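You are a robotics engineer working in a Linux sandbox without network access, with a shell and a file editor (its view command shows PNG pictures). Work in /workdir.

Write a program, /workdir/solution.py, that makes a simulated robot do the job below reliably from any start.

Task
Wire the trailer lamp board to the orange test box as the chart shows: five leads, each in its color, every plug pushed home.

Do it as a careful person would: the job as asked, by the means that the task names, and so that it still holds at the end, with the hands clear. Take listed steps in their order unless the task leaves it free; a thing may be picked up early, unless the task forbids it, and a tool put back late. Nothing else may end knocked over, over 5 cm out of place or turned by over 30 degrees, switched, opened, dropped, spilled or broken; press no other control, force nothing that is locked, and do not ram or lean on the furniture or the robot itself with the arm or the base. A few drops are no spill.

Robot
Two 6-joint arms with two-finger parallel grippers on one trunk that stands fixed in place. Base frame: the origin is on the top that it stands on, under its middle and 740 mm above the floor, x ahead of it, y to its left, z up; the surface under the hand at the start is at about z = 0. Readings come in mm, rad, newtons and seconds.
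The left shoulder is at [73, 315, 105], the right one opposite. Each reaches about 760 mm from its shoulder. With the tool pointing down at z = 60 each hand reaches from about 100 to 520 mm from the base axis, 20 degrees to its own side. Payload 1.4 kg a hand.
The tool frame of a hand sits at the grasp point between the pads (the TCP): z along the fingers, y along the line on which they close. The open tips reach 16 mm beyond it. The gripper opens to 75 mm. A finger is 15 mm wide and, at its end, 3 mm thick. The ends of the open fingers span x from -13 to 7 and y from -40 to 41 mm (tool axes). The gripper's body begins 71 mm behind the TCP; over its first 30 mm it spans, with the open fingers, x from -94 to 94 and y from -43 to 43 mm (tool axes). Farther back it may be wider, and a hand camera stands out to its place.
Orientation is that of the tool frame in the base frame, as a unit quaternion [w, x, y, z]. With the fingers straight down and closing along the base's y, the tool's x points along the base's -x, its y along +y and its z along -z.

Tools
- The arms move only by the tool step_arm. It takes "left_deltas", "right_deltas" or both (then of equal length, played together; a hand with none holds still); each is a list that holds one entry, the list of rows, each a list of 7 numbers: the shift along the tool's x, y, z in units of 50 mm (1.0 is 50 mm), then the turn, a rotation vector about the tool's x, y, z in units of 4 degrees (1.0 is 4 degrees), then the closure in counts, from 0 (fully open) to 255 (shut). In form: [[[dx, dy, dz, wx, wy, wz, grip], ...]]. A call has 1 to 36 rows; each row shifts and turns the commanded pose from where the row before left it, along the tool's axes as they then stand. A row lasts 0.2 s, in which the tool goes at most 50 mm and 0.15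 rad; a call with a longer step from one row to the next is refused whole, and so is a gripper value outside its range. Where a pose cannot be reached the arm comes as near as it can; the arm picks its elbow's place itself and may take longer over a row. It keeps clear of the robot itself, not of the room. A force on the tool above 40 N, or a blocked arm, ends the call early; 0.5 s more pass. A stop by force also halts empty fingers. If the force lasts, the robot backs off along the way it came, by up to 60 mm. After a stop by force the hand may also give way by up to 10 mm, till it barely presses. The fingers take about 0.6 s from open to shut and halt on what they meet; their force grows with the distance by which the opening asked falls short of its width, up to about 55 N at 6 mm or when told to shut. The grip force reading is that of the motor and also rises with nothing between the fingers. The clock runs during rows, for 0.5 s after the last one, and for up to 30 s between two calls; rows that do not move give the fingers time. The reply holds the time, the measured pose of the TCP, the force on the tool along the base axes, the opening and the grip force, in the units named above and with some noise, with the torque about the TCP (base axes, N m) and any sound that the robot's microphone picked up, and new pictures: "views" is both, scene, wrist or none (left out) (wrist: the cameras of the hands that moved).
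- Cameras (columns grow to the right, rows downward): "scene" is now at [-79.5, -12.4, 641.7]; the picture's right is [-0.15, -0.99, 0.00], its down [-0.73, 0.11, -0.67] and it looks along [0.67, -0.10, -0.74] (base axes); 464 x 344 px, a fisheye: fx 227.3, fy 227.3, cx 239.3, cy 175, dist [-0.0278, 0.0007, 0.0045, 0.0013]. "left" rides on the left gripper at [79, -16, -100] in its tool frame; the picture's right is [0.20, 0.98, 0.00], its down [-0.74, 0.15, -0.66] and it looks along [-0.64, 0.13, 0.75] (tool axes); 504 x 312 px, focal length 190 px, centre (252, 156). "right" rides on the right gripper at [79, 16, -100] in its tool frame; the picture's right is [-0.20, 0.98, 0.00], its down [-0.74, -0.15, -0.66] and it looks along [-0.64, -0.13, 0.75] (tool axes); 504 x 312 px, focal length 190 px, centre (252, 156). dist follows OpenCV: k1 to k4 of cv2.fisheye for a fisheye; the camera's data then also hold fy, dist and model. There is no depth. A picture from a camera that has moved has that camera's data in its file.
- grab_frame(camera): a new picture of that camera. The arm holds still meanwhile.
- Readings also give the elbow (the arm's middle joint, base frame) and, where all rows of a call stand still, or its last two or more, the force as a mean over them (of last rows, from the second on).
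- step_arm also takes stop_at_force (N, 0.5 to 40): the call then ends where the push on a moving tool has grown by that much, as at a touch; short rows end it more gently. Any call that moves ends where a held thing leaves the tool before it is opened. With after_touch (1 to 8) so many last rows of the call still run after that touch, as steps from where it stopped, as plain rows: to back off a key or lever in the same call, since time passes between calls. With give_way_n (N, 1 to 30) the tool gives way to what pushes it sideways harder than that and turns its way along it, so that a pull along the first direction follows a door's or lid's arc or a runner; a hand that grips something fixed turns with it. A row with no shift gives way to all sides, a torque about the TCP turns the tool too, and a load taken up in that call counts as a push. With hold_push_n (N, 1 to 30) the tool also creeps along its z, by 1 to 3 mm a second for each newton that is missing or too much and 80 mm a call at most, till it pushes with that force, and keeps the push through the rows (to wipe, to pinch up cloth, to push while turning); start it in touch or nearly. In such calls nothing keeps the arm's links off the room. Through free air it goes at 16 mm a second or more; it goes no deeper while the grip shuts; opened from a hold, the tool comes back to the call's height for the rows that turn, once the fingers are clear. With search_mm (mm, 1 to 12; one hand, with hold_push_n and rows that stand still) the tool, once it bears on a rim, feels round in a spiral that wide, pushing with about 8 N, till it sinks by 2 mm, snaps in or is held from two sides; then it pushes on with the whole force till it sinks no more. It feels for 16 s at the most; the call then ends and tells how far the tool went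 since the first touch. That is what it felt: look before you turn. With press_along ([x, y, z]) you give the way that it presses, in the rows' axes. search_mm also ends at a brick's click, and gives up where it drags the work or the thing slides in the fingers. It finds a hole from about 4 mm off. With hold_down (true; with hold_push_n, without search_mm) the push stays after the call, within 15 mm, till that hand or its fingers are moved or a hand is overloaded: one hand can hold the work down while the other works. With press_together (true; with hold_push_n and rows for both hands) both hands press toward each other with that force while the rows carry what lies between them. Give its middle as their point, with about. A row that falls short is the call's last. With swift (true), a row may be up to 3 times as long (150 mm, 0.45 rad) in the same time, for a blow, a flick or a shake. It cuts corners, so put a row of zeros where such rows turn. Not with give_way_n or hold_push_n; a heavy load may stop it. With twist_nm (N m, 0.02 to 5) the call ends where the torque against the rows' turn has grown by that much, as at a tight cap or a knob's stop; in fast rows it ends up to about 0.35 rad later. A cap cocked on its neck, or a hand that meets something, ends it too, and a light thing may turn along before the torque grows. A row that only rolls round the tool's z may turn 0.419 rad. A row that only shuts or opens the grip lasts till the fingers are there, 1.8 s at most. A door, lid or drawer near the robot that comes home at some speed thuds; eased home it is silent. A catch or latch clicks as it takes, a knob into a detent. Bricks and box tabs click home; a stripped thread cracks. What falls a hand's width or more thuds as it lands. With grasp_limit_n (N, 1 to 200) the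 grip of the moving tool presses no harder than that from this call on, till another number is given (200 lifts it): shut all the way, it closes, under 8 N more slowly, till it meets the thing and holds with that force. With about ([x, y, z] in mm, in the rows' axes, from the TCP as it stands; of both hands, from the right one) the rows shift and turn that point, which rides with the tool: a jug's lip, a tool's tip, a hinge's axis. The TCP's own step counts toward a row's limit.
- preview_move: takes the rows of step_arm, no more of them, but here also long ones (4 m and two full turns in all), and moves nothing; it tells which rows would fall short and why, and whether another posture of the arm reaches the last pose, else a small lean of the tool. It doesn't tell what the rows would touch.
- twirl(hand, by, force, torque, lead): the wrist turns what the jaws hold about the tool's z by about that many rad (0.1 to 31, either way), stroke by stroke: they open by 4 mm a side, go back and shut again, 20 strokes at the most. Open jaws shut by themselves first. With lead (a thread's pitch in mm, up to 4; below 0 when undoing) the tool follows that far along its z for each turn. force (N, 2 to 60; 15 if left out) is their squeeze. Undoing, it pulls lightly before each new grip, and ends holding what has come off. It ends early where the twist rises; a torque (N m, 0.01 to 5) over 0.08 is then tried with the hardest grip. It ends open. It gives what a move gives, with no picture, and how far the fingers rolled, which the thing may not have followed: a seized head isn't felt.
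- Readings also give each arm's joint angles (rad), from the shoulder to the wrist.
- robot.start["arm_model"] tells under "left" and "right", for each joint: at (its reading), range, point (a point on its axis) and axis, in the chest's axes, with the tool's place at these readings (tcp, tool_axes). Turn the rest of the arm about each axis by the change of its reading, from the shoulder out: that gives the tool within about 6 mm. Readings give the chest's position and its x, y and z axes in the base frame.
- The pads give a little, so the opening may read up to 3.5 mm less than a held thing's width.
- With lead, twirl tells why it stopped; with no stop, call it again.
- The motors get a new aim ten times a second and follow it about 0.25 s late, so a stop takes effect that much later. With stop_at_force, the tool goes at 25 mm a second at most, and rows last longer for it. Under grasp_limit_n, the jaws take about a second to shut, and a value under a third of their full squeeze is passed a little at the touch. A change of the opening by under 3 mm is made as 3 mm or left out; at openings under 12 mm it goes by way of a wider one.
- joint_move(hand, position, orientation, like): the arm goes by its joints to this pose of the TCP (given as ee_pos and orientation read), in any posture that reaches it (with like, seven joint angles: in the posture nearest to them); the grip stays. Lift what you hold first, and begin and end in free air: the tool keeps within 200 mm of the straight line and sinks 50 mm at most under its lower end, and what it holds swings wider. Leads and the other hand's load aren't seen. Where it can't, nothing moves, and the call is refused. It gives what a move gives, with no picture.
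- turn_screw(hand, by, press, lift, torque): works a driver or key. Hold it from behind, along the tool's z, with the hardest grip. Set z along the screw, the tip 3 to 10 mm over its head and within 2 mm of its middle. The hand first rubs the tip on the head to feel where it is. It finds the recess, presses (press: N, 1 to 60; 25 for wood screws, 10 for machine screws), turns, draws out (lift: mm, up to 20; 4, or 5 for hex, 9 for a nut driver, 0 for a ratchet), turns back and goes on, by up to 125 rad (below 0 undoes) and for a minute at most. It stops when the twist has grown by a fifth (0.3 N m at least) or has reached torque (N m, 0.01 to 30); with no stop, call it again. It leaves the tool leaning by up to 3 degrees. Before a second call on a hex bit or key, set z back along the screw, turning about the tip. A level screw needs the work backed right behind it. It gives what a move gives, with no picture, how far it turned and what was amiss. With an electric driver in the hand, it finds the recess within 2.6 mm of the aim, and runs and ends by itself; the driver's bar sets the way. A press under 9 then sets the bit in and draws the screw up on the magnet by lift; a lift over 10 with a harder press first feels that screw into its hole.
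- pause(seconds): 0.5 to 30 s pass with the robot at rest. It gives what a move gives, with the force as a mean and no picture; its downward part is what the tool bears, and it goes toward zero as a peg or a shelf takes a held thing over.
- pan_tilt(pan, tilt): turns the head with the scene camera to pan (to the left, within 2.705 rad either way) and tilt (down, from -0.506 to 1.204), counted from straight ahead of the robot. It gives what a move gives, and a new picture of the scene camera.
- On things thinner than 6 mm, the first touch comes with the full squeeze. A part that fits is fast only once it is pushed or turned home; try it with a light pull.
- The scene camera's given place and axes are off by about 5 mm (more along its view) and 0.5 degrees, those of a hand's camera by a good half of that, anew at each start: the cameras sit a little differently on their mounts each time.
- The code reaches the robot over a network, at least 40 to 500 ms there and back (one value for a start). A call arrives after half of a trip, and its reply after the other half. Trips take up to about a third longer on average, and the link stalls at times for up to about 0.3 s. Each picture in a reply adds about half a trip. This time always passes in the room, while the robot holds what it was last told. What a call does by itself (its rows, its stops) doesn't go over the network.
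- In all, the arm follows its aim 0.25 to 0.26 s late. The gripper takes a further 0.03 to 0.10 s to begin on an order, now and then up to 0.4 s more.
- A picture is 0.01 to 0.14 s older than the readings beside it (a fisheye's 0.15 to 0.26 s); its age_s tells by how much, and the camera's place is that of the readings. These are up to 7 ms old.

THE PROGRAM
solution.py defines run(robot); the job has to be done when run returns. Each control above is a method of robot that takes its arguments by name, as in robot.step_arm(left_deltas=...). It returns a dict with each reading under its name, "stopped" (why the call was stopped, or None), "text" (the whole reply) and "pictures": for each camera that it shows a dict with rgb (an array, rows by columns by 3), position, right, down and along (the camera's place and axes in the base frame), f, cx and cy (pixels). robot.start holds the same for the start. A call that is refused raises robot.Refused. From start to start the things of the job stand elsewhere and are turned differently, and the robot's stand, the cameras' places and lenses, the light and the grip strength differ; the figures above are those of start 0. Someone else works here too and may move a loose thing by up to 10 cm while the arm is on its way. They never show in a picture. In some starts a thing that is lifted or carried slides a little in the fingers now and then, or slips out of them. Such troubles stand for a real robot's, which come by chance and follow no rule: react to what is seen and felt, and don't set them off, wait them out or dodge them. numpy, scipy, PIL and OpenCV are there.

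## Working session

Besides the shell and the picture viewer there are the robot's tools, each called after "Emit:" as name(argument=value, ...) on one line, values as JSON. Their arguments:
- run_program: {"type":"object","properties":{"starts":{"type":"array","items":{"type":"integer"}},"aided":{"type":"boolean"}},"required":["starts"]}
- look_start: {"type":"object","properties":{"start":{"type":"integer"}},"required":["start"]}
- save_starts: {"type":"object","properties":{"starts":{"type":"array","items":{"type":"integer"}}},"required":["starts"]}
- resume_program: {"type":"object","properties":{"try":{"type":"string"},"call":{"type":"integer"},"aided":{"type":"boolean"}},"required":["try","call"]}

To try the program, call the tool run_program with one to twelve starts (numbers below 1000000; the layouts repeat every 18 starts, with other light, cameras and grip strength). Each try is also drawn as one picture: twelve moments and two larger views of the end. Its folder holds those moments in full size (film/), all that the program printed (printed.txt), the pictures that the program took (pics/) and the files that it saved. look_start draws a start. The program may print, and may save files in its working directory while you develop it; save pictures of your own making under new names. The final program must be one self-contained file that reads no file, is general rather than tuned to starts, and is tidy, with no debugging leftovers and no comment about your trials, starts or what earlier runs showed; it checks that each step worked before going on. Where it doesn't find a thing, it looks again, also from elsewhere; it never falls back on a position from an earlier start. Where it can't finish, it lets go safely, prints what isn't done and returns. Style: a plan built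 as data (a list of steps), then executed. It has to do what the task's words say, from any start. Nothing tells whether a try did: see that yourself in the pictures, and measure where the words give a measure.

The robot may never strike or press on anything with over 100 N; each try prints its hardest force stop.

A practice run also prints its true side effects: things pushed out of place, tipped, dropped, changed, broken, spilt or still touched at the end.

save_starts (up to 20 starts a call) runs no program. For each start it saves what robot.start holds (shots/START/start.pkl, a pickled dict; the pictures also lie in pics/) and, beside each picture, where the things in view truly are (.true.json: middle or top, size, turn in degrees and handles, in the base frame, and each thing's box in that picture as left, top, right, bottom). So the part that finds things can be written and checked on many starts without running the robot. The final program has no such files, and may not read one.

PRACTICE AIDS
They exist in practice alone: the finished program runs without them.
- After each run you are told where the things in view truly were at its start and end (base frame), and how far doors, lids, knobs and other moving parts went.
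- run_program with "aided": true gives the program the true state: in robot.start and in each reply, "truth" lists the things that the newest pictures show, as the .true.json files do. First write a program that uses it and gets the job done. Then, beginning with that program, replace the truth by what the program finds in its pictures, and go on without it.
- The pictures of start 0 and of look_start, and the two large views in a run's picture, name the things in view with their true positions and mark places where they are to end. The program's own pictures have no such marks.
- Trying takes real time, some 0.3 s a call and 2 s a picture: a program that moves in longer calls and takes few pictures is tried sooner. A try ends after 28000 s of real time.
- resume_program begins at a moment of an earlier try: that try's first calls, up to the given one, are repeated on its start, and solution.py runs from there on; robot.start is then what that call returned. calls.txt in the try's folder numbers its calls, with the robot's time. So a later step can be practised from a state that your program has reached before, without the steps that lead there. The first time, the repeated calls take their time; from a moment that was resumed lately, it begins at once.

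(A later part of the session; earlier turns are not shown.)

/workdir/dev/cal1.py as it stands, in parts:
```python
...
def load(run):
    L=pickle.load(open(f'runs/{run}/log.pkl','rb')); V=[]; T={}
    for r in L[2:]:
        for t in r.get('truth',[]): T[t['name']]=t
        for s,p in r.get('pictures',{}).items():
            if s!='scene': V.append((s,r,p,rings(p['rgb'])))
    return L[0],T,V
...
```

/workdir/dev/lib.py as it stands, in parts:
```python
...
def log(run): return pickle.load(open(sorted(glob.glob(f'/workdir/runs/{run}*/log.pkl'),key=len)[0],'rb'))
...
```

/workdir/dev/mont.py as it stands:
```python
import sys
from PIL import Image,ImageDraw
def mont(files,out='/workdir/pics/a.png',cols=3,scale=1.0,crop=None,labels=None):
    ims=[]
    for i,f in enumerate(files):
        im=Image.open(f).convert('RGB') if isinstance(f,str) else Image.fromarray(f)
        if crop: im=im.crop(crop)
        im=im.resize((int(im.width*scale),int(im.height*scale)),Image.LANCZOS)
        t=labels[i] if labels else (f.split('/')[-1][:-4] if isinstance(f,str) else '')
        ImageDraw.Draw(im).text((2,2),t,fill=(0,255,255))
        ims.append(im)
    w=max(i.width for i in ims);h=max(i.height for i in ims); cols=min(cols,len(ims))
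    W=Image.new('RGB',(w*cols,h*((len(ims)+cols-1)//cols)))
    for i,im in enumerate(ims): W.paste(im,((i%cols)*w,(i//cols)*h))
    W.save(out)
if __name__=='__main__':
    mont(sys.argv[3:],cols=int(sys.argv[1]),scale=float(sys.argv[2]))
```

```bash
cd /workdir; sed -n 1,260p src/g_work.py
```

```text
# ---------------------------------------------------------------- looking for plugs

def viewpoints(bench, hand, spots):
    """Joint angles from which a hand's camera looks down on the bench, and which of some spots it then sees well."""
    x = RANDOM.uniform([130, -1.9, 100, -0.7, 0.0, -1.9], [620, 1.9, 210, 0.7, 1.0, 1.9], (6000, 6))
    position = hand.chain.base + np.c_[x[:, 0] * np.cos(x[:, 1]), x[:, 0] * np.sin(x[:, 1]), x[:, 2]]
    T = leaning(position, x[:, 1] + x[:, 3], x[:, 4], x[:, 5])
    q, room = hand.joints(T)
    good = (room > 0.15) & (bench.on_table(position) > -60)
    q, T = q[good], T[good]
    good = (bench.clearance(hand, q) > 40) & (bench.apart(hand, q) > 40) & (bench.over_cords(hand, q) > 30)
    q, T = q[good], T[good]
    sight = (T @ hand.mount)[:, None, :3, 3] - spots
    return q, in_clear_view(hand, T, spots) & (size(sight) < 330) & (sight[..., 2] > 0.62 * size(sight))


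def scan(bench, hands, spots, weights, most):
    """Yields pictures, each with its hand, that cover the likeliest spots first."""
    weights = weights.copy()
    for _ in range(most):
        hand = min(hands, key=lambda hand: size(spots[weights.argmax()] - hand.chain.base))
        if not bench.other(hand).kind:
            bench.park(bench.other(hand))
        q, sees = viewpoints(bench, hand, spots)
        best = np.argmax(sees @ weights / (1 + 0.15 * size(q - hand.q)))
        weights[weights.argmax()] *= 0.5
        weights[sees[best]] *= 0.1
        bench.travel(hand, q[best])
        yield hand, hand.look()


def loose_plugs(bench, hand, picture, colour):
    """The plugs of a colour that lie on the table or on a panel, each with its score."""
    sight = PlugSight(picture, colour, hand.table)
    found = sight.lying(RADIUS, lambda points: (bench.off_panels(points) > 3) & (bench.on_table(points) > -15))
    for panel in bench.panels:
        found += [(0.8 * score, plug) for score, plug in sight.lying(panel.height + RADIUS, panel.under) if bench.off_panels(middle(plug)) > 6]
    note('look', hand, sight, *[plug for _, plug in found])  #dev
    return found


def bench_spots(bench):
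    spots = level_grid(RADIUS, (-10, -700), (600, 900), 35).reshape(-1, 3)
    reach = np.min([size(spots - hand.chain.base) for hand in bench.hands], 0)
    for panel in bench.panels:
        spots[panel.under(spots), 2] += panel.height
    return spots[(reach > 110) & (reach < 590) & (bench.off_panels(spots) > 5) & (bench.on_table(spots) > 0)]


def survey_leads(bench):
    """Notes where each lead's plugs lie."""
    spots, best = bench_spots(bench), {}
    aside = np.abs(spots[:, 1] - bench.box.place[1])
    weights = np.exp(-((aside - 420) / 190) ** 4 - ((spots[:, 0] - 350) / 220) ** 4)
    for hand in bench.hands:
        own = (spots[:, 1] > bench.box.place[1]) == (hand is bench.left)
        for _, picture in scan(bench, [hand], spots[own], weights[own], 3):
            for colour in COLOURS:
                for score, plug in loose_plugs(bench, hand, picture, colour):
                    if score > best.get(colour, 0):
                        best[colour], bench.last_seen[colour] = score, middle(plug)
    say('survey', {c: (float(round(best[c], 2)), bench.last_seen[c][:2].round().tolist()) for c in best})  #dev


def neighbours(hand, picture, plug):
    """How much of the table is taken up by cords and plugs: beside the sleeve and beside the pin, on the left and on the right."""
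    level = pose(plug[:3, 3]) @ about(2, np.arctan2(plug[1, 2], plug[0, 2]))
    likes = np.max([likeness(picture.rgb, colour, hand.table) for colour in COLOURS], 0)
    return np.array([[sample(likes, picture.project(apply(level, [[a, side * b, 0] for a in along for b in across]))[None]).mean()
                      for side in (1, -1)]
                     for along, across in ((range(-26, -5, 2), range(11, 19, 2)), (range(3, 18, 2), range(6, 15, 2)))])


def find_plug(bench, grips, most):
    """A loose plug of the lead at hand, with the best of some grips (hand, kind, cost) for it and the hand's pose."""
    spots, ways = bench_spots(bench), []
    weights = 0.004 + np.exp(-(size(spots - bench.last_seen.get(bench.colour, spots.mean(0))) / 90) ** 2)
    for count, (viewer, picture) in enumerate(scan(bench, [hand for hand, _, _ in grips], spots, weights, most)):
        for score, plug in loose_plugs(bench, viewer, picture, bench.colour):
            crowd = neighbours(viewer, picture, plug).max(1)
            for hand, kind, extra in grips:
                cost, T = plan_pick(bench, hand, plug, kind == "pin")
                misses = sum(way == (hand, kind) and size(place - middle(plug)) < 20 for way, place in bench.missed)
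                if cost < 24:
                    cost += extra + 10 * crowd[int(kind == "pin")] + 40 * short(score, 0.55) + 10 * misses + 3 * RANDOM.random()
                    ways.append((cost, hand, kind, plug, T))
                else: say('   too awkward', hand.side, kind, cost.round(), plug[:3, 3].round(), plug[:2, 2])  #dev
        if ways and min(way[0] for way in ways) < 14 + 4 * count:
            say('found', bench.colour, 'views', count + 1, 'costs', np.sort([way[0] for way in ways])[:4])  #dev
            return min(ways, key=lambda way: way[0])[1:]
    say('costs', np.sort([way[0] for way in ways])[:4])  #dev
    raise Trouble(f"no {bench.colour} plug is seen where it can be taken")


# ---------------------------------------------------------------- taking and passing plugs

def between_pads(hand, plug):
    """The hold that closing the fingers on a plug gives."""
    local = inv(hand.pose) @ plug
    return pose(local[:3, 3] * [1, 0, 1]) @ about(1, angle_of(local))


def measure_hold(hand, colour):
    """Updates how the plug sits between the pads; the camera tells little of its distance and angle."""
    sight, guess = hand.sight(colour), hand.pose @ hand.hold
    plug, score = fit_plug([sight], guess, (3, 0.4, 3, 0.01, 0.02, 0))
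    wide, wide_score = fit_plug([sight], guess, (8, 0.4, 8, 0.01, 0.03, 0))
    if wide_score > score + 0.08:
        plug, score = wide, wide_score
    ray = unit(plug[:3, 3] - sight.picture.camera[:3, 3])
    plug = pose(0.7 * ray * ((guess - plug)[:3, 3] @ ray)) @ plug
    note('hold', hand, sight, plug)  #dev
    say('   hold', hand.side, 'score', round(score, 2), 'off', (inv(guess) @ plug)[:3, 3], 'angle', np.degrees([angle_of(hand.hold), angle_of(inv(hand.pose) @ plug)]), hand.opening)  #dev
    if score > 0.22:
        hand.hold = inv(hand.pose) @ plug


def grips(hand, kind):
    return 0.8 < hand.opening < 4.5 if kind == "pin" else 9.5 < hand.opening < 13.8


def pick(bench, hand, kind, plug, T):
    """Takes a plug off the table, by its pin or its sleeve."""
    colour, by_pin = bench.colour, kind == "pin"
    say('pick', colour, hand.side, kind, plug[:3, 3], plug[:2, 2], 'angle', np.degrees(angle_of(inv(T) @ plug)).round(), 'tilt', np.degrees(T[2, 1]).round())  #dev
    bench.last_seen[colour] = middle(plug)
    bench.missed.append(((hand, kind), middle(plug)))
    if not bench.other(hand).kind:
        bench.park(bench.other(hand))
    hand.open_to(30)
    bench.travel(hand, hand.joints(raised(T, 45))[0])
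    link = inv(plug) @ T
    for height, least in ((14, 0.27), (4, 0)):
        sight = hand.sight(colour)
        seen, score = fit_plug([sight], plug, (0, 4, 4, 0.1, 0, 0), pull=0.002)
        note('pick', hand, sight, seen)  #dev
        say('   seen', round(score, 2), (inv(plug) @ seen)[:3, 3])  #dev
        if score < least:
            raise Trouble(f"the {colour} plug is no longer where it was seen")
        if score > 0.27:
            plug, picture = seen, sight.picture
        hand.line(raised(plug @ link, height))
    crowd = neighbours(hand, picture, plug)[0] > 0.45
    width = 18 if by_pin else 24
    aside = np.cross(UP, plug[:3, 2]) * (int(crowd[1]) - int(crowd[0])) * (width / 2 - (4 if by_pin else 5.5))
    say('   crowd', neighbours(hand, picture, plug).ravel() * 10, aside)  #dev
    hand.open_to(width)
    tips = [[x, side * (hand.opening / 2 + 3), 15.3] for x in (-5.7, 6.1) for side in (1, -1)]
    for _ in range(3):
        goal = pose(aside) @ plug @ link
        hand.settle(raised(goal, 12 if crowd.any() else 4))
        hand.press(raised(goal, -2), 1.5)
        eye, rise = picture.camera[:3, 3], apply(hand.pose, tips)[:, 2].min() + 0.8 + RADIUS - plug[2, 3]
        plug = pose((plug[:3, 3] - eye) * np.clip(rise, -4, 4) / (plug[2, 3] - eye[2])) @ plug
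        miss = (inv(pose(aside) @ plug) @ hand.pose @ inv(link))[:3, 3]
        say('   down', 'rise', rise.round(1), 'miss', miss)  #dev
        if abs(miss[2]) < (1.7 if by_pin else 4) and abs(miss[1]) < 4:
            break
        hand.line(raised(hand.pose, 5), free=False)
    else:
        hand.press(raised(pose(aside) @ plug @ link, -2), 1.5)
    hold = between_pads(hand, plug)
    hand.open_to(0)
    say('   closed', hand.opening)  #dev
    if not grips(hand, kind):
        raise Trouble(f"the {hand.side} hand missed the {colour} plug")
    hand.hold, hand.kind = hold, kind
    bench.missed.pop()
    hand.line(raised(plug @ link, 45))


def hoist(bench, hand):
    """Lifts the held end till the lead hangs free; where the cord may run under a panel, straight up from there."""
    place = hand.pose[:3, 3]
    cord = apply(hand.pose @ hand.hold, np.linspace(TAIL, 6 * TAIL, 10)) * [1, 1, 0]
    covered = cord[bench.off_panels(cord + RADIUS * UP) < 0]
    if len(covered) and place[2] < 70:
        q, room = reaching(hand, covered.mean(0) + 170 * UP)
        say('   covered', covered.mean(0), room, bench.clearance(hand, q))  #dev
        if room[0] > 0.1 and bench.clearance(hand, q[0]) > 15 and bench.over_cords(hand, q[0]) > 15:
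            place = covered.mean(0)
            bench.travel(hand, q[0], pace=GENTLY)
    bench.travel(hand, aloft(hand, place), pace=22)
    peek(bench, 'hoisted', hand)  #dev


def lay_out(bench, hand):
    """Lets the lead's free end down on bare table within the right hand's reach."""
    if not bench.other(hand).kind:
        bench.park(bench.other(hand))
    hoist(bench, hand)
    spot, path = plan_laying(bench, hand)
    bench.travel(hand, aloft(hand, spot), pace=20)
    bench.robot.pause(seconds=2)
    peek(bench, 'high', hand)  #dev
    hand.follow(path, pace=16)
    peek(bench, 'low', hand)  #dev
    bench.last_seen[bench.colour] = spot


def release(bench, hand):
    """Opens a hand and withdraws it along its fingers, so that no cord stays round them."""
    hand.hold = hand.kind = None
    hand.open_to(26)
    bench.park(hand, backing=2)


def put_down(bench, hand):
    """Lays the held plug on the nearest bare table and lets go."""
    spots = bench_spots(bench)
    spots = spots[bare(bench, spots) > 10]
    q, room = reaching(hand, spots + 35 * UP)
    cost = (1000 * short(room, 0.12) + size(spots - hand.pose[:3, 3]) + 3 * short(bare(bench, spots), 50)
            + 5 * short(bench.clearance(hand, q, 3), 30) + 5 * short(bench.apart(hand, q), 40) + 3 * short(bench.slack(hand, hand.forward(q)), 170))
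    with suppress(Trouble):
        bench.travel(hand, q[cost.argmin()], pace=GENTLY)
    bench.last_seen[bench.colour] = hand.pose[:3, 3] * [1, 1, 0]
    release(bench, hand)


def take_lead(bench):
    """Takes either end of the lead off the table."""
    hand, *way = find_plug(bench, [(bench.right, "pin", 0), (bench.left, "sleeve", 4), (bench.right, "sleeve", 8)], 12)
    pick(bench, hand, *way)
    if hand.kind == "pin":
        hoist(bench, hand)


def take_loose_end(bench):
    pick(bench, *find_plug(bench, [(bench.right, "pin", 0)], 4))


def take_other_end(bench):
    lay_out(bench, bench.left)
    take_loose_end(bench)


def move_lead(bench):
    lay_out(bench, bench.right)
    drop_right(bench)


def drop_left(bench):
    put_down(bench, bench.left)


def drop_right(bench):
    put_down(bench, bench.right)


def hand_over(bench):
    """Passes the plug from the right hand, which has it by the pin, to the left, which takes the sleeve from the back."""
    giver, taker, colour, hold = bench.right, bench.left, bench.colour, hold_behind(rad(25))
    anchors = [panel.sockets()[index, 1] for panel, index in bench.own_sockets()]
    given, roll = plan_meeting(bench, hold, np.array([bench.box.place[0] - 70, max(anchors + [bench.box.place[1]]) - 160, 180]))
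    link = about(2, roll) @ inv(hold)
    bench.park(taker)
    bench.travel(giver, giver.joints(given)[0], pace=22)
```

```bash
cd /workdir; sed -n 261,470p src/g_work.py; cat src/h_run.py; cat dev/hdr.py dev/g8.py
```

```text
    taker.open_to(34)
    for _ in range(3):
        sights = []
        bench.travel(taker, taker.joints(backed(giver.pose @ giver.hold @ link, 50))[0])
        for distance in (12, 0):
            sights.append(taker.sight(colour))
            giver.note(taker.reply)
            expected = giver.pose @ giver.hold
            plug, score = fit_plug(sights, expected, (3, 3, 3, 0.05, 0.05, 0))
            wide, wide_score = fit_plug(sights, expected, (7, 7, 7, 0.15, 0.15, 0))
            if wide_score > score + 0.1:
                plug, score = wide, wide_score
            note('take', taker, sights[-1], plug)  #dev
            say('   seen', round(score, 2), (inv(expected) @ plug)[:3, 3], np.degrees(turn_of(inv(expected) @ plug)))  #dev
            if not grips(giver, "pin"):
                raise Trouble(f"the {colour} plug slipped out of the right hand")
            plug = plug if score > 0.25 else expected
            if plug[:3, 2] @ expected[:3, 2] < np.cos(rad(12)) or taker.joints(plug @ link)[1] < 0.02:
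                giver.hold = between_pads(giver, plug)
                raise Trouble(f"the {colour} plug has turned in the right hand")
            taker.line(backed(plug @ link, distance))
        taker.settle(plug @ link)
        taken = between_pads(taker, plug)
        taker.open_to(0)
        say('   closed', taker.opening)  #dev
        if grips(taker, "back"):
            break
        taker.open_to(34)
        taker.line(backed(taker.pose, 50))
    else:
        raise Trouble(f"the left hand can't take the {colour} plug over")
    giver.open_to(14)
    giver.hold, giver.kind, taker.hold, taker.kind = None, None, taken, "back"
    giver.line(backed(giver.pose, 45))
    taker.lit = taker.q
    measure_hold(taker, colour)
    bench.park(giver)


def review_hold(bench):
    """Goes back to where the left hand got its plug and sees how it sits now."""
    bench.travel(bench.left, bench.left.lit, pace=22)
    measure_hold(bench.left, bench.colour)


def carry(bench, poses):
    """Brings the left hand to the first of some poses. A right hand that holds the other end keeps up stage by stage."""
    left, right = bench.hands
    goal = left.joints(poses[0])[0]
    if right.kind:
        stages = left.forward(np.linspace(left.q, goal, int(size((poses[0] - left.pose)[:3, 3]) / 125) + 2)[1:-1])
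        for T in stages:
            q, room = left.joints(raised(T, short(T[2, 3], 170)))
            if room > 0.05:
                bench.travel(right, plan_waiting(bench, np.array([left.pose, left.forward(q)])), pace=GENTLY)
                bench.travel(left, q, pace=GENTLY)
        bench.travel(right, plan_waiting(bench, np.array([left.pose, *poses])), pace=GENTLY)
    bench.travel(left, goal, pace=GENTLY)


# ---------------------------------------------------------------- setting plugs

class Seat:
    """The left hand's work at one socket. Places are those of the pin's tip as the arm reads them."""

    def __init__(self, bench, panel, index):
        self.bench, self.hand, self.socket = bench, bench.left, panel.sockets()[index]
        self.turn, self.top = plan_insertion(bench, self.hand, self.hand.hold, self.socket)
        self.tip = apply(self.hand.hold, [0, 0, PIN])
        self.axes = about(2, self.turn)[:3, :2].T

    def over(self, height, aside=(0, 0), tilt=(0, 0)):
        mouth = pose(self.socket + aside @ self.axes, tilt @ self.axes)
        return mouth @ upright((PIN + height) * UP, self.turn) @ inv(self.hand.hold)

    @property
    def place(self):
        return apply(self.hand.pose, self.tip)

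    def aim(self):
        """Comes down over the socket as the camera shows it."""
        for height, reach in ((30, 22), (8, 0), (3, 0)):
            picture = self.hand.look()
            if not self.bench.inspect(picture):
                self.hand.line(self.over(self.top - PIN))
                raise Trouble("things on the bench have changed")
            rings = find_rings(picture, self.socket[2], self.socket - reach - 12, self.socket + reach + 12)
            near = [ring for ring in rings if size(ring - self.socket) < reach]
            centre, share = fit_ring(picture, near[0] if near else self.socket)
            note('hover', self.hand, PlugSight(picture, 'blue', self.hand.table), self.hand.pose @ self.hand.hold)  #dev
            say('   socket', (centre - self.socket)[:2], round(share, 2), len(near))  #dev
            if share > 0.5:
                self.socket = centre
            self.hand.line(self.over(height))

    def touch(self, aside):
        """Sets the tip down; gives how deep it sank and, if the ring shows, the way from the tip to its centre."""
        self.hand.settle(self.over(2, aside), self.tip)
        self.hand.press(self.over(-3, aside), 4, self.tip)
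        picture = self.hand.look()
        centre, share = fit_ring(picture, self.place - aside @ self.axes)
        depth, miss = self.socket[2] - self.place[2], centre - self.place
        note('touch', self.hand, PlugSight(picture, 'blue', self.hand.table), self.hand.pose @ self.hand.hold)  #dev
        say('   sunk', round(depth, 1), 'aside', np.array(aside), 'miss', self.axes @ miss, round(share, 2), np.array(self.hand.reply['left_ft_force']))  #dev
        return depth, miss + aside @ self.axes if share > 0.5 else np.zeros(3)

    def enter(self):
        """Feels the panel's level beside the hole, then tries the hole till the pin sinks in."""
        for _ in range(3):
            depth, miss = self.touch(np.array([0, 5.0]))
            self.socket = self.socket + miss + (2.5 - depth) * UP
            self.hand.line(self.over(3, (0, 5)), free=False)
            if abs(depth - 2.5) < 3:
                break
        for attempt in range(16):
            depth, miss = self.touch(RANDOM.normal(0, [2, 0.7]) * np.clip(attempt / 5 - 0.6, 0, 1.3))
            if depth > 4.7:
                self.socket = np.r_[self.place[:2], self.socket[2]]
                return True
            self.socket = self.socket + 0.7 * np.clip(miss, -4, 4)
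            self.hand.line(self.over(3), free=False)
        return False

    def push_home(self):
        """Pushes till the plug snaps in, rocking it if it binds; then seats it with a last push and eases off."""
        rocks = [rad(lean) * np.array([np.cos(way), np.sin(way)]) for lean in (3, 6) for way in rad([90, 270, 0, 180])]
        self.hand.snapped = False
        for force, tilt in [(8, (0, 0)), (14, (0, 0))] + [(15, tilt) for tilt in rocks[:4]] + [(20, tilt) for tilt in [(0, 0)] + rocks]:
            with suppress(Trouble):
                self.hand.press(self.over(-PIN, tilt=tilt), force, self.tip)
            say('   pushed', force, np.degrees(tilt), self.hand.snapped, self.place - self.socket, np.array(self.hand.reply['left_ft_force']))  #dev
            if self.hand.snapped:
                break
        for force in (15, 4):
            with suppress(Trouble):
                self.hand.press(self.over(-PIN), force, self.tip)
        say('   eased', self.place - self.socket)  #dev
        return self.hand.snapped


def insert(bench):
    """Sets the plug that the left hand holds in the next of its sockets, pushes it home and lets go."""
    hand, colour = bench.left, bench.colour
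    panel, index = next(seat for seat in bench.seats(colour) if seat not in bench.plugged)
    seat = Seat(bench, panel, index)
    carry(bench, [seat.over(seat.top - PIN), seat.over(0)])
    peek(bench, 'top', hand)  #dev
    seat.aim()
    if not (seat.enter() and seat.push_home()):
        hand.line(seat.over(seat.top - PIN), free=False)
        raise Trouble(f"the {colour} plug doesn't go home in the {panel.name}")
    leave = seat.over(seat.top - PIN)
    hand.open_to(28)
    hand.hold = hand.kind = None
    bench.plugged[panel, index] = colour
    hand.line(backed(hand.pose, 30))
    note('after', hand, hand.sight(colour), upright(seat.socket))  #dev
    say('   truth', [(t['centre'], t['tilt']) for t in hand.reply.get('truth') or [] if t['name'] == colour + ' bullet plug'])  #dev
    hand.line(leave, pace=GENTLY)
    bench.inspect(hand.look())


def check_wiring(bench):
    """Looks over all sockets once more."""
    sockets = np.vstack([panel.sockets() for panel in bench.panels])
    for _, picture in scan(bench, [bench.left], sockets, np.ones(len(sockets)), 3):
        bench.inspect(picture)
        note('check', bench.left, PlugSight(picture, 'blue', bench.left.table))  #dev


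def withdraw(bench):
    for hand in bench.hands:
        bench.park(hand)


def unplug(bench):
    """Draws the end that is set out again, to get at the other by lifting the lead."""
    hand, colour, (panel, index) = bench.left, bench.colour, bench.own_sockets()[0]
    bench.park(bench.right)
    hand.hold = hold_behind(rad(25))
    seat = Seat(bench, panel, index)
    hand.open_to(28)
    bench.travel(hand, hand.joints(seat.over(seat.top - PIN))[0])
    hand.line(backed(seat.over(-PIN), 30))
    sight = hand.sight(colour)
    plug, score = fit_plug([sight], upright(seat.socket, seat.turn), (4, 4, 0, 0, 0, 0))
    note('unplug', hand, sight, plug)  #dev
    say('   seen', round(score, 2), plug[:3, 3] - seat.socket)  #dev
    if score > 0.25:
        seat.socket = plug[:3, 3]
    hand.line(seat.over(-PIN))
    hand.settle(seat.over(-PIN))
    hand.open_to(0)
    if not grips(hand, "back"):
        raise Trouble(f"the left hand missed the {colour} plug")
    for force in (6, 12, 18, 24):
        hand.press(seat.over(-PIN + 4), -force, seat.tip)
        say('   pulled', force, seat.place - seat.socket, np.array(hand.reply['left_ft_force'])); peek(bench, 'pulled', hand)  #dev
        if seat.place[2] > seat.socket[2]:
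            break
    else:
        hand.press(seat.over(-PIN), 0, seat.tip)
        raise Trouble(f"the {colour} plug doesn't come out")
    del bench.plugged[panel, index]
    hand.kind = "back"
    hand.line(seat.over(seat.top - PIN), free=False)


# ---------------------------------------------------------------- the job

# The way of one lead. A step is due when the state is as given: how the left hand and the right hand hold the lead,
# and how many of its ends are set. Further steps for the same state are taken only if the ones before failed.
ROUTE = [
    ((None, None, 0), take_lead),
    ((None, "sleeve", 0), move_lead),
    *[(("sleeve", None, 0), take_other_end)] * 4, (("sleeve", None, 0), drop_left),
    (("sleeve", "pin", 0), drop_left),
    *[((None, "pin", 0), hand_over)] * 3, ((None, "pin", 0), drop_right),
    *[(("back", None, 0), take_other_end)] * 4, (("back", None, 0), drop_left),
    *[(("back", "pin", 0), insert)] * 2, (("back", "pin", 0), drop_left),
    *[((None, "pin", 1), hand_over)] * 3, ((None, "pin", 1), drop_right),
    (("back", None, 1), insert), (("back", None, 1), review_hold), (("back", None, 1), insert), (("back", None, 1), drop_left),
    ((None, None, 1), take_loose_end), ((None, None, 1), unplug),
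]
ROUNDS = 5
IDLE = (None, None, 0)
PREPARATION = [(None, None, calibrate)] * 3 + [(None, IDLE, survey_leads)]


def make_plan(bench):
    """Steps of (colour, state, action): the leads on the right first, near leads before those beyond them; then a check,
    and all that again for what is still missing."""
    places = {colour: bench.last_seen.get(colour, np.array([900, 900, 0])) for colour in CHART}
    order = sorted(CHART, key=lambda colour: (places[colour][1] > bench.box.place[1], places[colour][0]))
    wiring = [(colour, state, action) for colour in order for state, action in ROUTE * ROUNDS]
    return wiring + [(None, IDLE, check_wiring)] + wiring + [(None, IDLE, withdraw)] * 3


def take_stock(bench):
    """After a trouble: hands that hold nothing open and withdraw."""
    for hand in bench.hands:
        hand.send(np.zeros((1, 6)))
        if hand.kind and not grips(hand, hand.kind):
            bench.last_seen[bench.colour] = hand.pose[:3, 3] * [1, 1, 0]
            hand.kind = None
    for hand in bench.hands:
        if not hand.kind:
            with suppress(Trouble):
                release(bench, hand)


def execute(bench, steps):
    for colour, state, action in steps:
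        try:
            if colour != bench.colour:
                for hand in bench.hands:
                    if hand.kind:
                        put_down(bench, hand)
                bench.colour = colour
            if state == bench.state:
                say('STEP', colour, state, action.__name__, round(bench.left.reply['time_s'])); save(bench, f's{len(LOG)}')  #dev
                action(bench)
        except (Trouble, bench.robot.Refused, ValueError, IndexError) as trouble:
            print(f"{action.__name__}: {trouble}")
            say('TROUBLE', trouble, '' if isinstance(trouble, Trouble) else traceback.format_exc())  #dev
            take_stock(bench)


def run(robot):
    bench = Bench(robot)
    execute(bench, PREPARATION)
    save(bench, 'cal')  #dev
    if bench.state:
        execute(bench, make_plan(bench))
    missing = [f"the {colour} plug in {CHART[colour]} of the {panel.name}"
               for colour in CHART for panel, index in bench.seats(colour) if (panel, index) not in bench.plugged]
    print("Not done: " + "; ".join(missing) if missing else "All five leads are wired.")
    say('END', len(bench.plugged), bench.left.reply['time_s'], round(time.process_time()))  #dev

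import pickle, os, time, traceback
np.set_printoptions(precision=1, suppress=True, linewidth=220)
OUT = open('out.txt', 'w') if 'runs' in os.getcwd() else None
def say(*a): print(f'[{len(LOG)}]', *a, file=OUT, flush=True)
LOG = []; STORE = {}; TRACE = []
class Spy:
    def __init__(s, robot): s.r = robot; s.start = robot.start; s.Refused = robot.Refused; STORE['start'] = robot.start; s.truth = {}
    def __getattr__(s, name):
        def call(**k):
            r = getattr(s.r, name)(**k)
            LOG.append(dict(r, call=name, args={a: b for a, b in k.items() if 'deltas' not in a}))
            extra = [l for l in r['text'].split('\n') if l and not l.startswith(('left_', 'right_', 'chest', 'head pan', 'time_s', 'stops so far', 'heard: snap')) and 'joints allow' not in l]
            if name in ('step_arm', 'joint_move') and extra: say('   robot:', name, ' | '.join(extra)[:400])
            return r
        return call
def dump(bench=None):
    for k in list(STORE):
        if k == 'views': STORE[k] = [(s, p.__dict__, r) for s, p, r in STORE[k]]
    pickle.dump(dict(STORE, log=LOG), open('log.pkl', 'wb'))
def save(bench, name):
    pickle.dump(dict(n=len(LOG), hands=[{k: getattr(h, k) for k in ('offsets', 'foot', 'q', 'mount', 'aim', 'heading', 'bias', 'grip', 'hold', 'kind', 'table', 'lit')} for h in bench.hands], places=[p.place for p in bench.panels], patterns=[p.pattern for p in bench.panels], last_seen=bench.last_seen, edges=bench.edges, colour=bench.colour, plugged=[(bench.panels.index(p), i, c) for (p, i), c in bench.plugged.items()]), open(name + '.pkl', 'wb'))
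def restore(bench, path):
    d = pickle.load(open(path, 'rb'))
    for h, s in zip(bench.hands, d['hands']): h.__dict__.update(s)
    for p, s in zip(bench.panels, d['places']): p.place = s
    for p, s in zip(bench.panels, d['patterns']): p.pattern = s
    bench.edges = d.get('edges')
    bench.last_seen = d.get('last_seen', {}); bench.colour = d.get('colour')
    bench.plugged = {(bench.panels[p], i): c for p, i, c in d.get('plugged', [])}
def note(tag, hand, sight, *plugs):
    p = sight.picture
    STORE.setdefault('notes', []).append(dict(n=len(LOG), tag=tag, side=hand.side, pic=p.__dict__, plugs=plugs, pose=hand.pose, truth=hand.reply.get('truth')))
def resumed(robot, run, name):
    d = f'/workdir/runs/{run}/'
    spy = Spy(robot); now = robot.start; first = pickle.load(open(d + 'log.pkl', 'rb'))['start']
    spy.start = STORE['start'] = first
    relax = Hand.relax; Hand.relax = lambda s: None
    bench = Bench(spy); Hand.relax = relax
    restore(bench, d + name + '.pkl')
    for h in bench.hands: h.note(now)
    return bench
def peek(bench, tag, hand):
    if not bench.robot.start.get('truth'): return
    r = bench.robot.grab_frame(camera='scene'); STORE.setdefault('peeks', []).append((len(LOG), tag, r['pictures']['scene']['rgb']))
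    say('   peek', tag, hand.pose[:3, 3].round(), 'lean', np.degrees(np.arccos(-hand.pose[2, 2])).round(), [(list(map(int, t['centre'])), t['tilt']) for t in r.get('truth') or [] if t['name'] == bench.colour + ' bullet plug' or tag == 'pulled' and 'box' in t['name']])
job = run
def run(robot):
    try: job(Spy(robot))
    except Exception: say(traceback.format_exc())
    finally: dump()
```

```bash
cd /workdir; ls runs | tail -14; cat dev/o.sh; cat dev/st.py; cat dev/nn.py; cat dev/pe.py; cat dev/lib.py
```

```text
026_start8
026_start9
027_start18
027_start19
027_start20
027_start21
027_start22
027_start23
027_start24
027_start26
027_start27
027_start28
027_start31
027_start34
#!/bin/sh
# usage: o.sh RUN from to [pattern]
grep -vE "stops so far: [0-9]+, the hardest at [0-9]+ N$|heard: snap$" /workdir/runs/$1/out.txt | awk -F'[][]' -v a=${2:-0} -v b=${3:-99999} '$2>=a && $2<=b' | grep -E "${4:-.}" | sed 's/  */ /g; s/\[ /[/g; s/ \]/]/g' | cut -c1-${W:-170}
import re,sys,glob,collections
import numpy as np
# usage: st.py runprefix : summary of steps, troubles and insertions
tot=collections.Counter(); taps=[]; pushes=[]
for d in sorted(glob.glob(f'/workdir/runs/{sys.argv[1]}_start*')):
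    try: txt=open(d+'/out.txt').read()
    except OSError: continue
    parts=re.split(r'\n(?=\[\d+\] STEP)',txt); line=[]
    for p in parts[1:]:
        m=re.match(r'\[(\d+)\] STEP (\w+) \((.*?)\) (\w+)',p); t=re.search(r'\[(\d+)\] TROUBLE (.*)',p)
        tot[m[4]]+=1
        if t:
            why=re.sub(r'white|brown|yellow|green|blue','X',t[2])[:48]; tot[m[4]+': '+why]+=1; line.append(f'{t[1]} {m[2]} {m[4]}')
        if m[4]=='insert' and 'sunk' in p: taps.append(p.count(' sunk ')); pushes.append(p.count(' pushed '))
    e=re.search(r'END (.*)',txt); print(d.split('_')[-1],'END',e[1][:12] if e else 'TRACEBACK' if 'Traceback' in txt else '...','|',', '.join(line)[:int(sys.argv[2]) if len(sys.argv)>2 else 300])
for k in sorted(tot): print('  ',tot[k],k)
print('taps',dict(sorted(collections.Counter(taps).items()))); print('pushes',dict(sorted(collections.Counter(pushes).items())))
import sys
exec(open('/workdir/dev/lib.py').read()); exec(src())
# usage: nn.py tag half run:first:last ...
tags=sys.argv[1].split(','); h=int(sys.argv[2]); ims=[];lab=[]
for spec in sys.argv[3:]:
    run,a,b=spec.split(':'); L=log(run+'' )
    for n in L['notes']:
        if int(a)<=n['n']<=int(b) and (tags==['all'] or n['tag'] in tags):
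            p=topic(n['pic']); lines=[l for P in n['plugs'] for l in plug_lines(p,P)]
            if h==0: im=zoom(p.rgb,[252,252],252,1,lines)[:312]
            else: im=zoom(p.rgb,p.project(apply(n['plugs'][0],[0,0,-8])) if n['plugs'] else [252,156],h,120/h,lines,gamma=0.8)
            ims.append(im); lab.append(f"{run[9:]} {n['n']} {n['tag']}")
mont(ims,cols=6 if h else 3,labels=lab)
exec(open('/workdir/dev/lib.py').read()); exec(src())
# usage: pe.py run first last : scene peeks and whole wrist pictures in call order
L=log(sys.argv[1]); a,b=int(sys.argv[2]),int(sys.argv[3]); skip=sys.argv[4].split(',') if len(sys.argv)>4 else []
items=[(n,t,im) for n,t,im in L.get('peeks',[])]+[(n['n'],n['tag']+' '+n['side'],n['pic']['rgb']) for n in L['notes']]
items=sorted([i for i in items if a<=i[0]<=b and i[1].split()[0] not in skip],key=lambda i:i[0])[:9]
def fit(im):
    o=np.zeros((344,504,3),np.uint8); o[:im.shape[0],:im.shape[1]]=im; return o
mont([fit(i[2]) for i in items],cols=3,labels=[f'{i[0]} {i[1]}' for i in items])
import pickle,sys,glob,json; sys.path.insert(0,'/workdir/dev')
from mont import mont
import numpy as np
np.set_printoptions(precision=2,suppress=True,linewidth=200)
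def src(*names):
    return '\n'.join(open(f).read() for f in sorted(glob.glob('/workdir/src/*.py')) if not names or f.split('/')[-1][0] in names)
def start(i): return pickle.load(open(f'/workdir/shots/{i}/start.pkl','rb'))
def log(run): return pickle.load(open(sorted(glob.glob(f'/workdir/runs/{run}*/log.pkl'),key=len)[0],'rb'))
def zoom(rgb,c,h,k,lines=(),dots=(),gamma=1):
    import cv2
    x,y=np.round(c).astype(int); M=np.array([[k,0,(h-x+.5)*k-.5],[0,k,(h-y+.5)*k-.5]],float)
    im=cv2.warpAffine(rgb,M,(int(2*h*k),int(2*h*k)),flags=cv2.INTER_CUBIC); im=(255*(im/255.)**gamma).astype(np.uint8)
    f=lambda u:np.round(((np.asarray(u)-[x-h,y-h])*k-.5)*16).astype(np.int32)
    for l in lines: cv2.polylines(im,[f(l)],False,(0,255,255),1,cv2.LINE_AA,4)
    for d,col in zip(dots,[(255,0,255),(0,255,255),(255,255,0),(255,0,0)]):
        for u in d: cv2.circle(im,tuple(map(int,f(u))),16,col,-1,cv2.LINE_AA,4)
    return im
def topic(d):
    p=Picture.__new__(Picture); p.__dict__.update(d); return p
def tplugs(truth,colour=''):
    out=[]
    for t in truth or []:
        if 'plug' in t['name'] and t['name'].startswith(colour):
            a=np.radians(t['yaw']+90); out.append((t['name'].split()[0],np.array(t['centre'],float),np.array([np.cos(a),np.sin(a),0]),t))
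    return out
def plug_lines(p,P):
    l=inv(p.camera)@P; f,a=l[:3,3],l[:3,2]; s=unit(np.cross(a,f)); t=np.cross(a,s); ph=np.linspace(-np.pi/2,np.pi/2,12)[:,None]
    arc=6.5*(np.sin(ph)*s+np.cos(ph)*t); fc=np.sign(-a@f); rear=6.5*(np.sin(ph)*s+fc*np.cos(ph)*t)
    L=[np.vstack([f+arc,(f-28*a+rear)[::-1],f+arc[:1]]),np.array([f+2*s,f+2*s+14*a,f-2*s+14*a,f-2*s])]
    return [p.project(x,np.eye(4)) for x in L]
def tablecol(pics):
    c=np.vstack([chroma(p.rgb[:100:3,::3]).reshape(-1,2) for p in pics]); return np.median(c,0)
def bench_of(run,name='cal'):
    class R:
        start=pickle.load(open(f'/workdir/shots/{int(run.split("start")[1])%18}/start.pkl','rb')) if int(run.split('start')[1])<18 else log(run)['start']; Refused=KeyError
        def joint_move(s,**k): return s.start
    b=Bench(R()); d=pickle.load(open(sorted(glob.glob(f'/workdir/runs/{run}*/{name}.pkl'),key=len)[0],'rb'))
    for h,s in zip(b.hands,d['hands']): h.__dict__.update(s)
    b.box.place,b.board.place=d['places']; b.last_seen=d['last_seen']; b.colour=d['colour']; b.plugged={(b.panels[p],i):c for p,i,c in d['plugged']}
    b.robot.pan_tilt=b.robot.pause=lambda **k:None; b.robot.grab_frame=lambda **k:dict(pictures=dict(scene=pickle.load(open(f'/workdir/pics/head{int(run.split("start")[1])%18}.pkl','rb'))))
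    b.edges=d['edges'] if 'edges' in d else table_edges(*head_view(b,0)); return b
def jq(r,side): return np.array(r[side+'_joint angles'])[Chain.JOINTS]
```

```bash
cd /workdir; grep -nE "STEP|TROUBLE|robot:|pick yellow|peek|closed|laying" runs/027_start19/out.txt | cut -c1-200 | awk '/yellow/{f=1} f' | head -70
```

```text
247:[523] STEP yellow (None, None, 0) take_lead 1212
249:[547] TROUBLE no yellow plug is seen where it can be taken 
250:[554] STEP yellow (None, None, 0) take_lead 1309
252:[580] TROUBLE no yellow plug is seen where it can be taken 
253:[587] STEP yellow (None, None, 0) take_lead 1401
255:[611] TROUBLE no yellow plug is seen where it can be taken 
256:[618] STEP yellow (None, None, 0) take_lead 1489
258:[642] TROUBLE no yellow plug is seen where it can be taken 
259:[649] STEP yellow (None, None, 0) take_lead 1558
262:[673] pick yellow right pin [ 463.  -114.3    6.5] [-0.3 -0.9] angle 115.0 tilt 4.0
268:[685]    closed 11.1
269:[685] TROUBLE the right hand missed the yellow plug 
270:[692] STEP blue (None, None, 0) take_lead 1655
282:[705]    closed 11.6
283:[706] STEP blue ('sleeve', None, 0) take_other_end 1692
284:[708]    peek hoisted [462. 545. 530.] lean 91.0 [([467, 555, 521], 10), ([514, 580, 163], 3)]
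285:[708]    laying 8.1 [ 359. -257.] 94.0 [341.  10. 168.] 125.0
286:[712]    peek high [ 287. -121.  512.] lean 94.0 [([290, -128, 501], 8), ([338, -175, 139], 4)]
287:[715]    peek low [339.  12. 167.] lean 15.0 [([338, 19, 156], 86), ([349, -272, 7], 90)]
299:[736]    closed 2.0
300:[737] STEP blue ('sleeve', 'pin', 0) drop_left 1725
301:[743] STEP blue (None, 'pin', 0) hand_over 1793
306:[753]    closed 11.6
308:[758] STEP blue ('back', None, 0) take_other_end 1821
309:[761]    peek hoisted [214.  -5. 515.] lean 74.0 [([236, 1, 169], 48), ([214, -9, 511], 66)]
310:[761]    laying 7.7 [ 359. -291.] 122.0 [229. -78. 112.] 121.0
311:[764]    peek high [ 279. -126.  512.] lean 84.0 [([293, -103, 165], 48), ([280, -131, 507], 75)]
312:[767]    peek low [229. -73. 110.] lean 5.0 [([373, -266, 7], 90), ([229, -72, 100], 24)]
324:[785]    closed 2.0
325:[786] STEP blue ('back', 'pin', 0) insert 1863
329:[791]    peek top [276.  39. 164.] lean 25.0 [([226, -177, 120], 87), ([279, 42, 156], 1)]
343:[823] STEP blue (None, 'pin', 1) hand_over 1960
348:[834]    closed 12.1
350:[839] STEP blue ('back', None, 1) insert 1999
352:[842]    peek top [378. 215. 151.] lean 22.0 [([379, 215, 143], 5), ([282, 40, 60], 0)]
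366:[877] STEP None (None, None, 0) check_wiring 2083
367:[883] STEP yellow (None, None, 0) take_lead 2096
370:[890] pick yellow right sleeve [ 459.4 -117.9    6.5] [-0.3 -0.9] angle 130.0 tilt 4.0
376:[906]    robot: step_arm stopped in row 3 (right hand): the held thing left the tool; the commanded pose is now the measured one
377:[907] TROUBLE the right arm was stopped: stopped in row 3 (right hand): the held thing left the tool; the commanded pose is now the measured one 
378:[914] STEP yellow (None, None, 0) take_lead 2153
383:[918] pick yellow right pin [ 480.1 -101.6    6.5] [-0.2 -1. ] angle 125.0 tilt -4.0
391:[934]    closed 0.0
392:[934] TROUBLE the right hand missed the yellow plug 
393:[941] STEP yellow (None, None, 0) take_lead 2203
398:[945] pick yellow right sleeve [ 476.3 -101.3    6.5] [ 0.1 -1. ] angle -100.0 tilt 8.0
406:[967]    closed 0.0
407:[967] TROUBLE the right hand missed the yellow plug 
408:[974] STEP yellow (None, None, 0) take_lead 2266
422:[1005] TROUBLE no yellow plug is seen where it can be taken 
423:[1012] STEP yellow (None, None, 0) take_lead 2394
437:[1043] TROUBLE no yellow plug is seen where it can be taken 
438:[1050] STEP None (None, None, 0) withdraw 2508
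439:[1050] STEP None (None, None, 0) withdraw 2508
440:[1050] STEP None (None, None, 0) withdraw 2508
```

```bash
cd /workdir; W=220 dev/o.sh 027_start19 0 700 "STEP|TROUBLE|robot:|survey|rings|costs|awkward|CHANGES|pick|found" | head -60; ls runs/027_start19 | head -20; python3 - <<'E'
import pickle
L=pickle.load(open('/workdir/runs/027_start19/log.pkl','rb'))
for t in L['start']['truth']: print(t['name'],t.get('centre'),t.get('yaw'),t.get('size'))
E
```

```text
[2] STEP None None calibrate 1
[52] rings [10, 9, 10, 7, 10, 7, 10, 10, 6, 5, 10, 9, 10, 9, 9, 10, 10, 5, 5, 5] miss 0.3 3.0 box [280.5 137.3 -0.1] board [395.1 138.4 1.3] table [array([16., -27.], dtype=float32), array([22., -29.], dtype=float32)]
[52] STEP None (None, None, 0) survey_leads 68
[66] survey {'white': (0.84, [336.0, 668.0]), 'yellow': (0.85, [381.0, 603.0]), 'blue': (0.78, [471.0, 553.0]), 'brown': (1.05, [504.0, -257.0]), 'green': (0.83, [322.0, -333.0])}
[66] STEP green (None, None, 0) take_lead 140
[68] too awkward left sleeve 110.0 [329. -368. 7.] [-0.8 -0.6]
[68] too awkward left sleeve 110.0 [311. -342. 7.] [-0.8 -0.6]
[68] found green views 1 costs [2. 2. 10.4 11.9]
[68] pick green right pin [329. -368.2 6.5] [-0.8 -0.6] angle 115.0 tilt 0.0
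[91] STEP green (None, 'pin', 0) hand_over 140
[104] STEP green ('back', None, 0) take_other_end 226
[114] found green views 1 costs [1.3]
[114] pick green right pin [380.6 -287.1 6.5] [-0.3 -1.] angle -90.0 tilt 0.0
[134] STEP green ('back', 'pin', 0) insert 262
[161] STEP green (None, 'pin', 1) hand_over 354
[178] STEP green ('back', None, 1) insert 391
[205] STEP brown (None, None, 0) take_lead 457
[208] too awkward left sleeve 110.0 [491. -256. 7.] [-1. 0.1]
[208] too awkward left sleeve 45.0 [493. -224. 7.] [-1. 0.1]
[208] found brown views 1 costs [2.7 4.4 9.2 10.]
[208] pick brown right pin [493.2 -224.4 6.5] [-1. 0.1] angle 115.0 tilt 0.0
[233] STEP brown (None, 'pin', 0) hand_over 463
[246] STEP brown ('back', None, 0) take_other_end 532
[256] found brown views 1 costs [1.9]
[256] pick brown right pin [449.3 -201.4 6.5] [0.1 -1.] angle -90.0 tilt 0.0
[272] STEP brown ('back', 'pin', 0) insert 568
[301] STEP brown (None, 'pin', 1) hand_over 660
[307] TROUBLE the brown plug has turned in the right hand 
[315] STEP brown (None, 'pin', 1) hand_over 716
[328] STEP brown ('back', None, 1) insert 742
[360] STEP white (None, None, 0) take_lead 811
[362] too awkward right pin 142.0 [321. 673. 7.] [-1. 0.2]
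[362] too awkward right sleeve 138.0 [321. 673. 7.] [-1. 0.2]
[362] too awkward right pin 145.0 [321. 710. 7.] [-1. 0.2]
[362] too awkward right sleeve 141.0 [321. 710. 7.] [-1. 0.2]
[362] found white views 1 costs [6.1 6.8]
[362] pick white left sleeve [321.4 672.8 6.5] [-1. 0.2] angle 90.0 tilt 0.0
[373] STEP white ('sleeve', None, 0) take_other_end 842
[384] found white views 1 costs [1.5]
[384] pick white right pin [377.2 -286.4 6.5] [0.2 -1.] angle -90.0 tilt 0.0
[395] STEP white ('sleeve', 'pin', 0) drop_left 877
[401] STEP white (None, 'pin', 0) hand_over 928
[419] STEP white ('back', None, 0) take_other_end 962
[430] found white views 1 costs [3.]
[430] pick white right pin [396.1 -175.9 6.5] [0.6 0.8] angle -85.0 tilt 4.0
[445] STEP white ('back', 'pin', 0) insert 1002
[476] STEP white (None, 'pin', 1) hand_over 1091
[493] STEP white ('back', None, 1) insert 1137
[523] STEP yellow (None, None, 0) take_lead 1212
[547] costs []
[547] TROUBLE no yellow plug is seen where it can be taken 
[554] STEP yellow (None, None, 0) take_lead 1309
[580] costs []
[580] TROUBLE no yellow plug is seen where it can be taken 
[587] STEP yellow (None, None, 0) take_lead 1401
[611] costs []
[611] TROUBLE no yellow plug is seen where it can be taken 
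[618] STEP yellow (None, None, 0) take_lead 1489
[642] costs []
[642] TROUBLE no yellow plug is seen where it can be taken 
cal.pkl
calls.txt
film
film.png
log.pkl
out.txt
pics
printed.txt
s1012.pkl
s104.pkl
s1050.pkl
s134.pkl
s161.pkl
s178.pkl
s2.pkl
s205.pkl
s233.pkl
s246.pkl
s272.pkl
s301.pkl
white test lead [458.0, 668.0, 4.0] None None
white bullet plug [332.0, 703.0, 6.0] 80.0 [13.0, 13.0, 52.0]
white bullet plug [333.0, 668.0, 6.0] 81.0 [13.0, 13.0, 52.0]
brown test lead [631.0, -245.0, 2.0] None None
brown bullet plug [504.0, -253.0, 7.0] 86.0 [13.0, 13.0, 52.0]
yellow test lead [495.0, 654.0, 5.0] None None
yellow bullet plug [369.0, 632.0, 6.0] 105.0 [13.0, 13.0, 52.0]
yellow bullet plug [379.0, 603.0, 6.0] 104.0 [13.0, 13.0, 52.0]
green test lead [449.0, -296.0, 2.0] None None
green bullet plug [324.0, -330.0, 7.0] 125.0 [13.0, 13.0, 52.0]
green bullet plug [342.0, -356.0, 7.0] 125.0 [13.0, 13.0, 52.0]
blue test lead [586.0, 607.0, 2.0] None None
blue bullet plug [470.0, 552.0, 7.0] 123.0 [13.0, 13.0, 52.0]
trailer lamp board [415.0, 142.0, 46.0] -89.0 [420.0, 115.0, 92.0]
```

```bash
cd /workdir; python3 dev/pe.py 027_start19 372 402 pick,look,hold,take; python3 - <<'E'
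import pickle
L=pickle.load(open('/workdir/runs/027_start19/log.pkl','rb'))
last=None
for n,r in enumerate(L['log']):
    if 355<n<700 and r.get('truth'):
        y=[(t['name'][7:11],list(map(int,t['centre']))) for t in r['truth'] if t['name'].startswith('yellow')]
        if y and y!=last: print(n,y); last=y
E
```

```text
361 [('test', [495, 654, 5]), ('bull', [369, 632, 6]), ('bull', [379, 603, 6])]
371 [('test', [495, 654, 5]), ('bull', [369, 632, 7]), ('bull', [379, 603, 6])]
372 [('test', [491, 657, 5]), ('bull', [368, 633, 7]), ('bull', [373, 603, 7])]
373 [('test', [370, 700, 275]), ('bull', [373, 694, 95]), ('bull', [379, 663, 226])]
374 [('test', [371, 702, 275]), ('bull', [373, 701, 95]), ('bull', [383, 662, 227])]
375 [('test', [490, -2, 250]), ('bull', [502, -7, 66]), ('bull', [472, -47, 206])]
376 [('test', [434, 46, 101]), ('bull', [458, -99, 20]), ('bull', [505, 53, 20])]
405 [('test', [434, 46, 101])]
429 [('test', [434, 46, 101]), ('bull', [458, -99, 20])]
499 [('test', [435, 44, 89]), ('bull', [458, -99, 21])]
501 [('test', [436, 42, 86]), ('bull', [458, -100, 21])]
502 [('test', [436, 42, 86]), ('bull', [458, -99, 21])]
503 [('test', [442, 43, 91]), ('bull', [457, -99, 20])]
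504 [('test', [443, 43, 89]), ('bull', [457, -100, 20])]
512 [('test', [444, 43, 86]), ('bull', [457, -100, 21])]
514 [('test', [446, 44, 84]), ('bull', [457, -100, 21])]
515 [('test', [446, 43, 82]), ('bull', [457, -100, 21])]
516 [('test', [446, 43, 83]), ('bull', [457, -100, 21])]
518 [('test', [446, 38, 82]), ('bull', [459, -104, 20])]
519 [('test', [448, 37, 81]), ('bull', [459, -104, 20])]
676 [('test', [448, 37, 81]), ('bull', [459, -104, 20]), ('bull', [507, -6, 10])]
680 [('test', [448, 37, 81]), ('bull', [462, -102, 20]), ('bull', [507, -7, 10])]
681 [('test', [449, 37, 82]), ('bull', [466, -99, 20]), ('bull', [507, -7, 10])]
682 [('test', [448, 37, 81]), ('bull', [465, -101, 20]), ('bull', [507, -7, 10])]
683 [('test', [448, 37, 81]), ('bull', [463, -102, 20]), ('bull', [507, -7, 10])]
684 [('test', [447, 38, 81]), ('bull', [464, -97, 19]), ('bull', [507, -7, 10])]
688 [('test', [447, 38, 82]), ('bull', [457, -102, 20]), ('bull', [507, -7, 10])]
```

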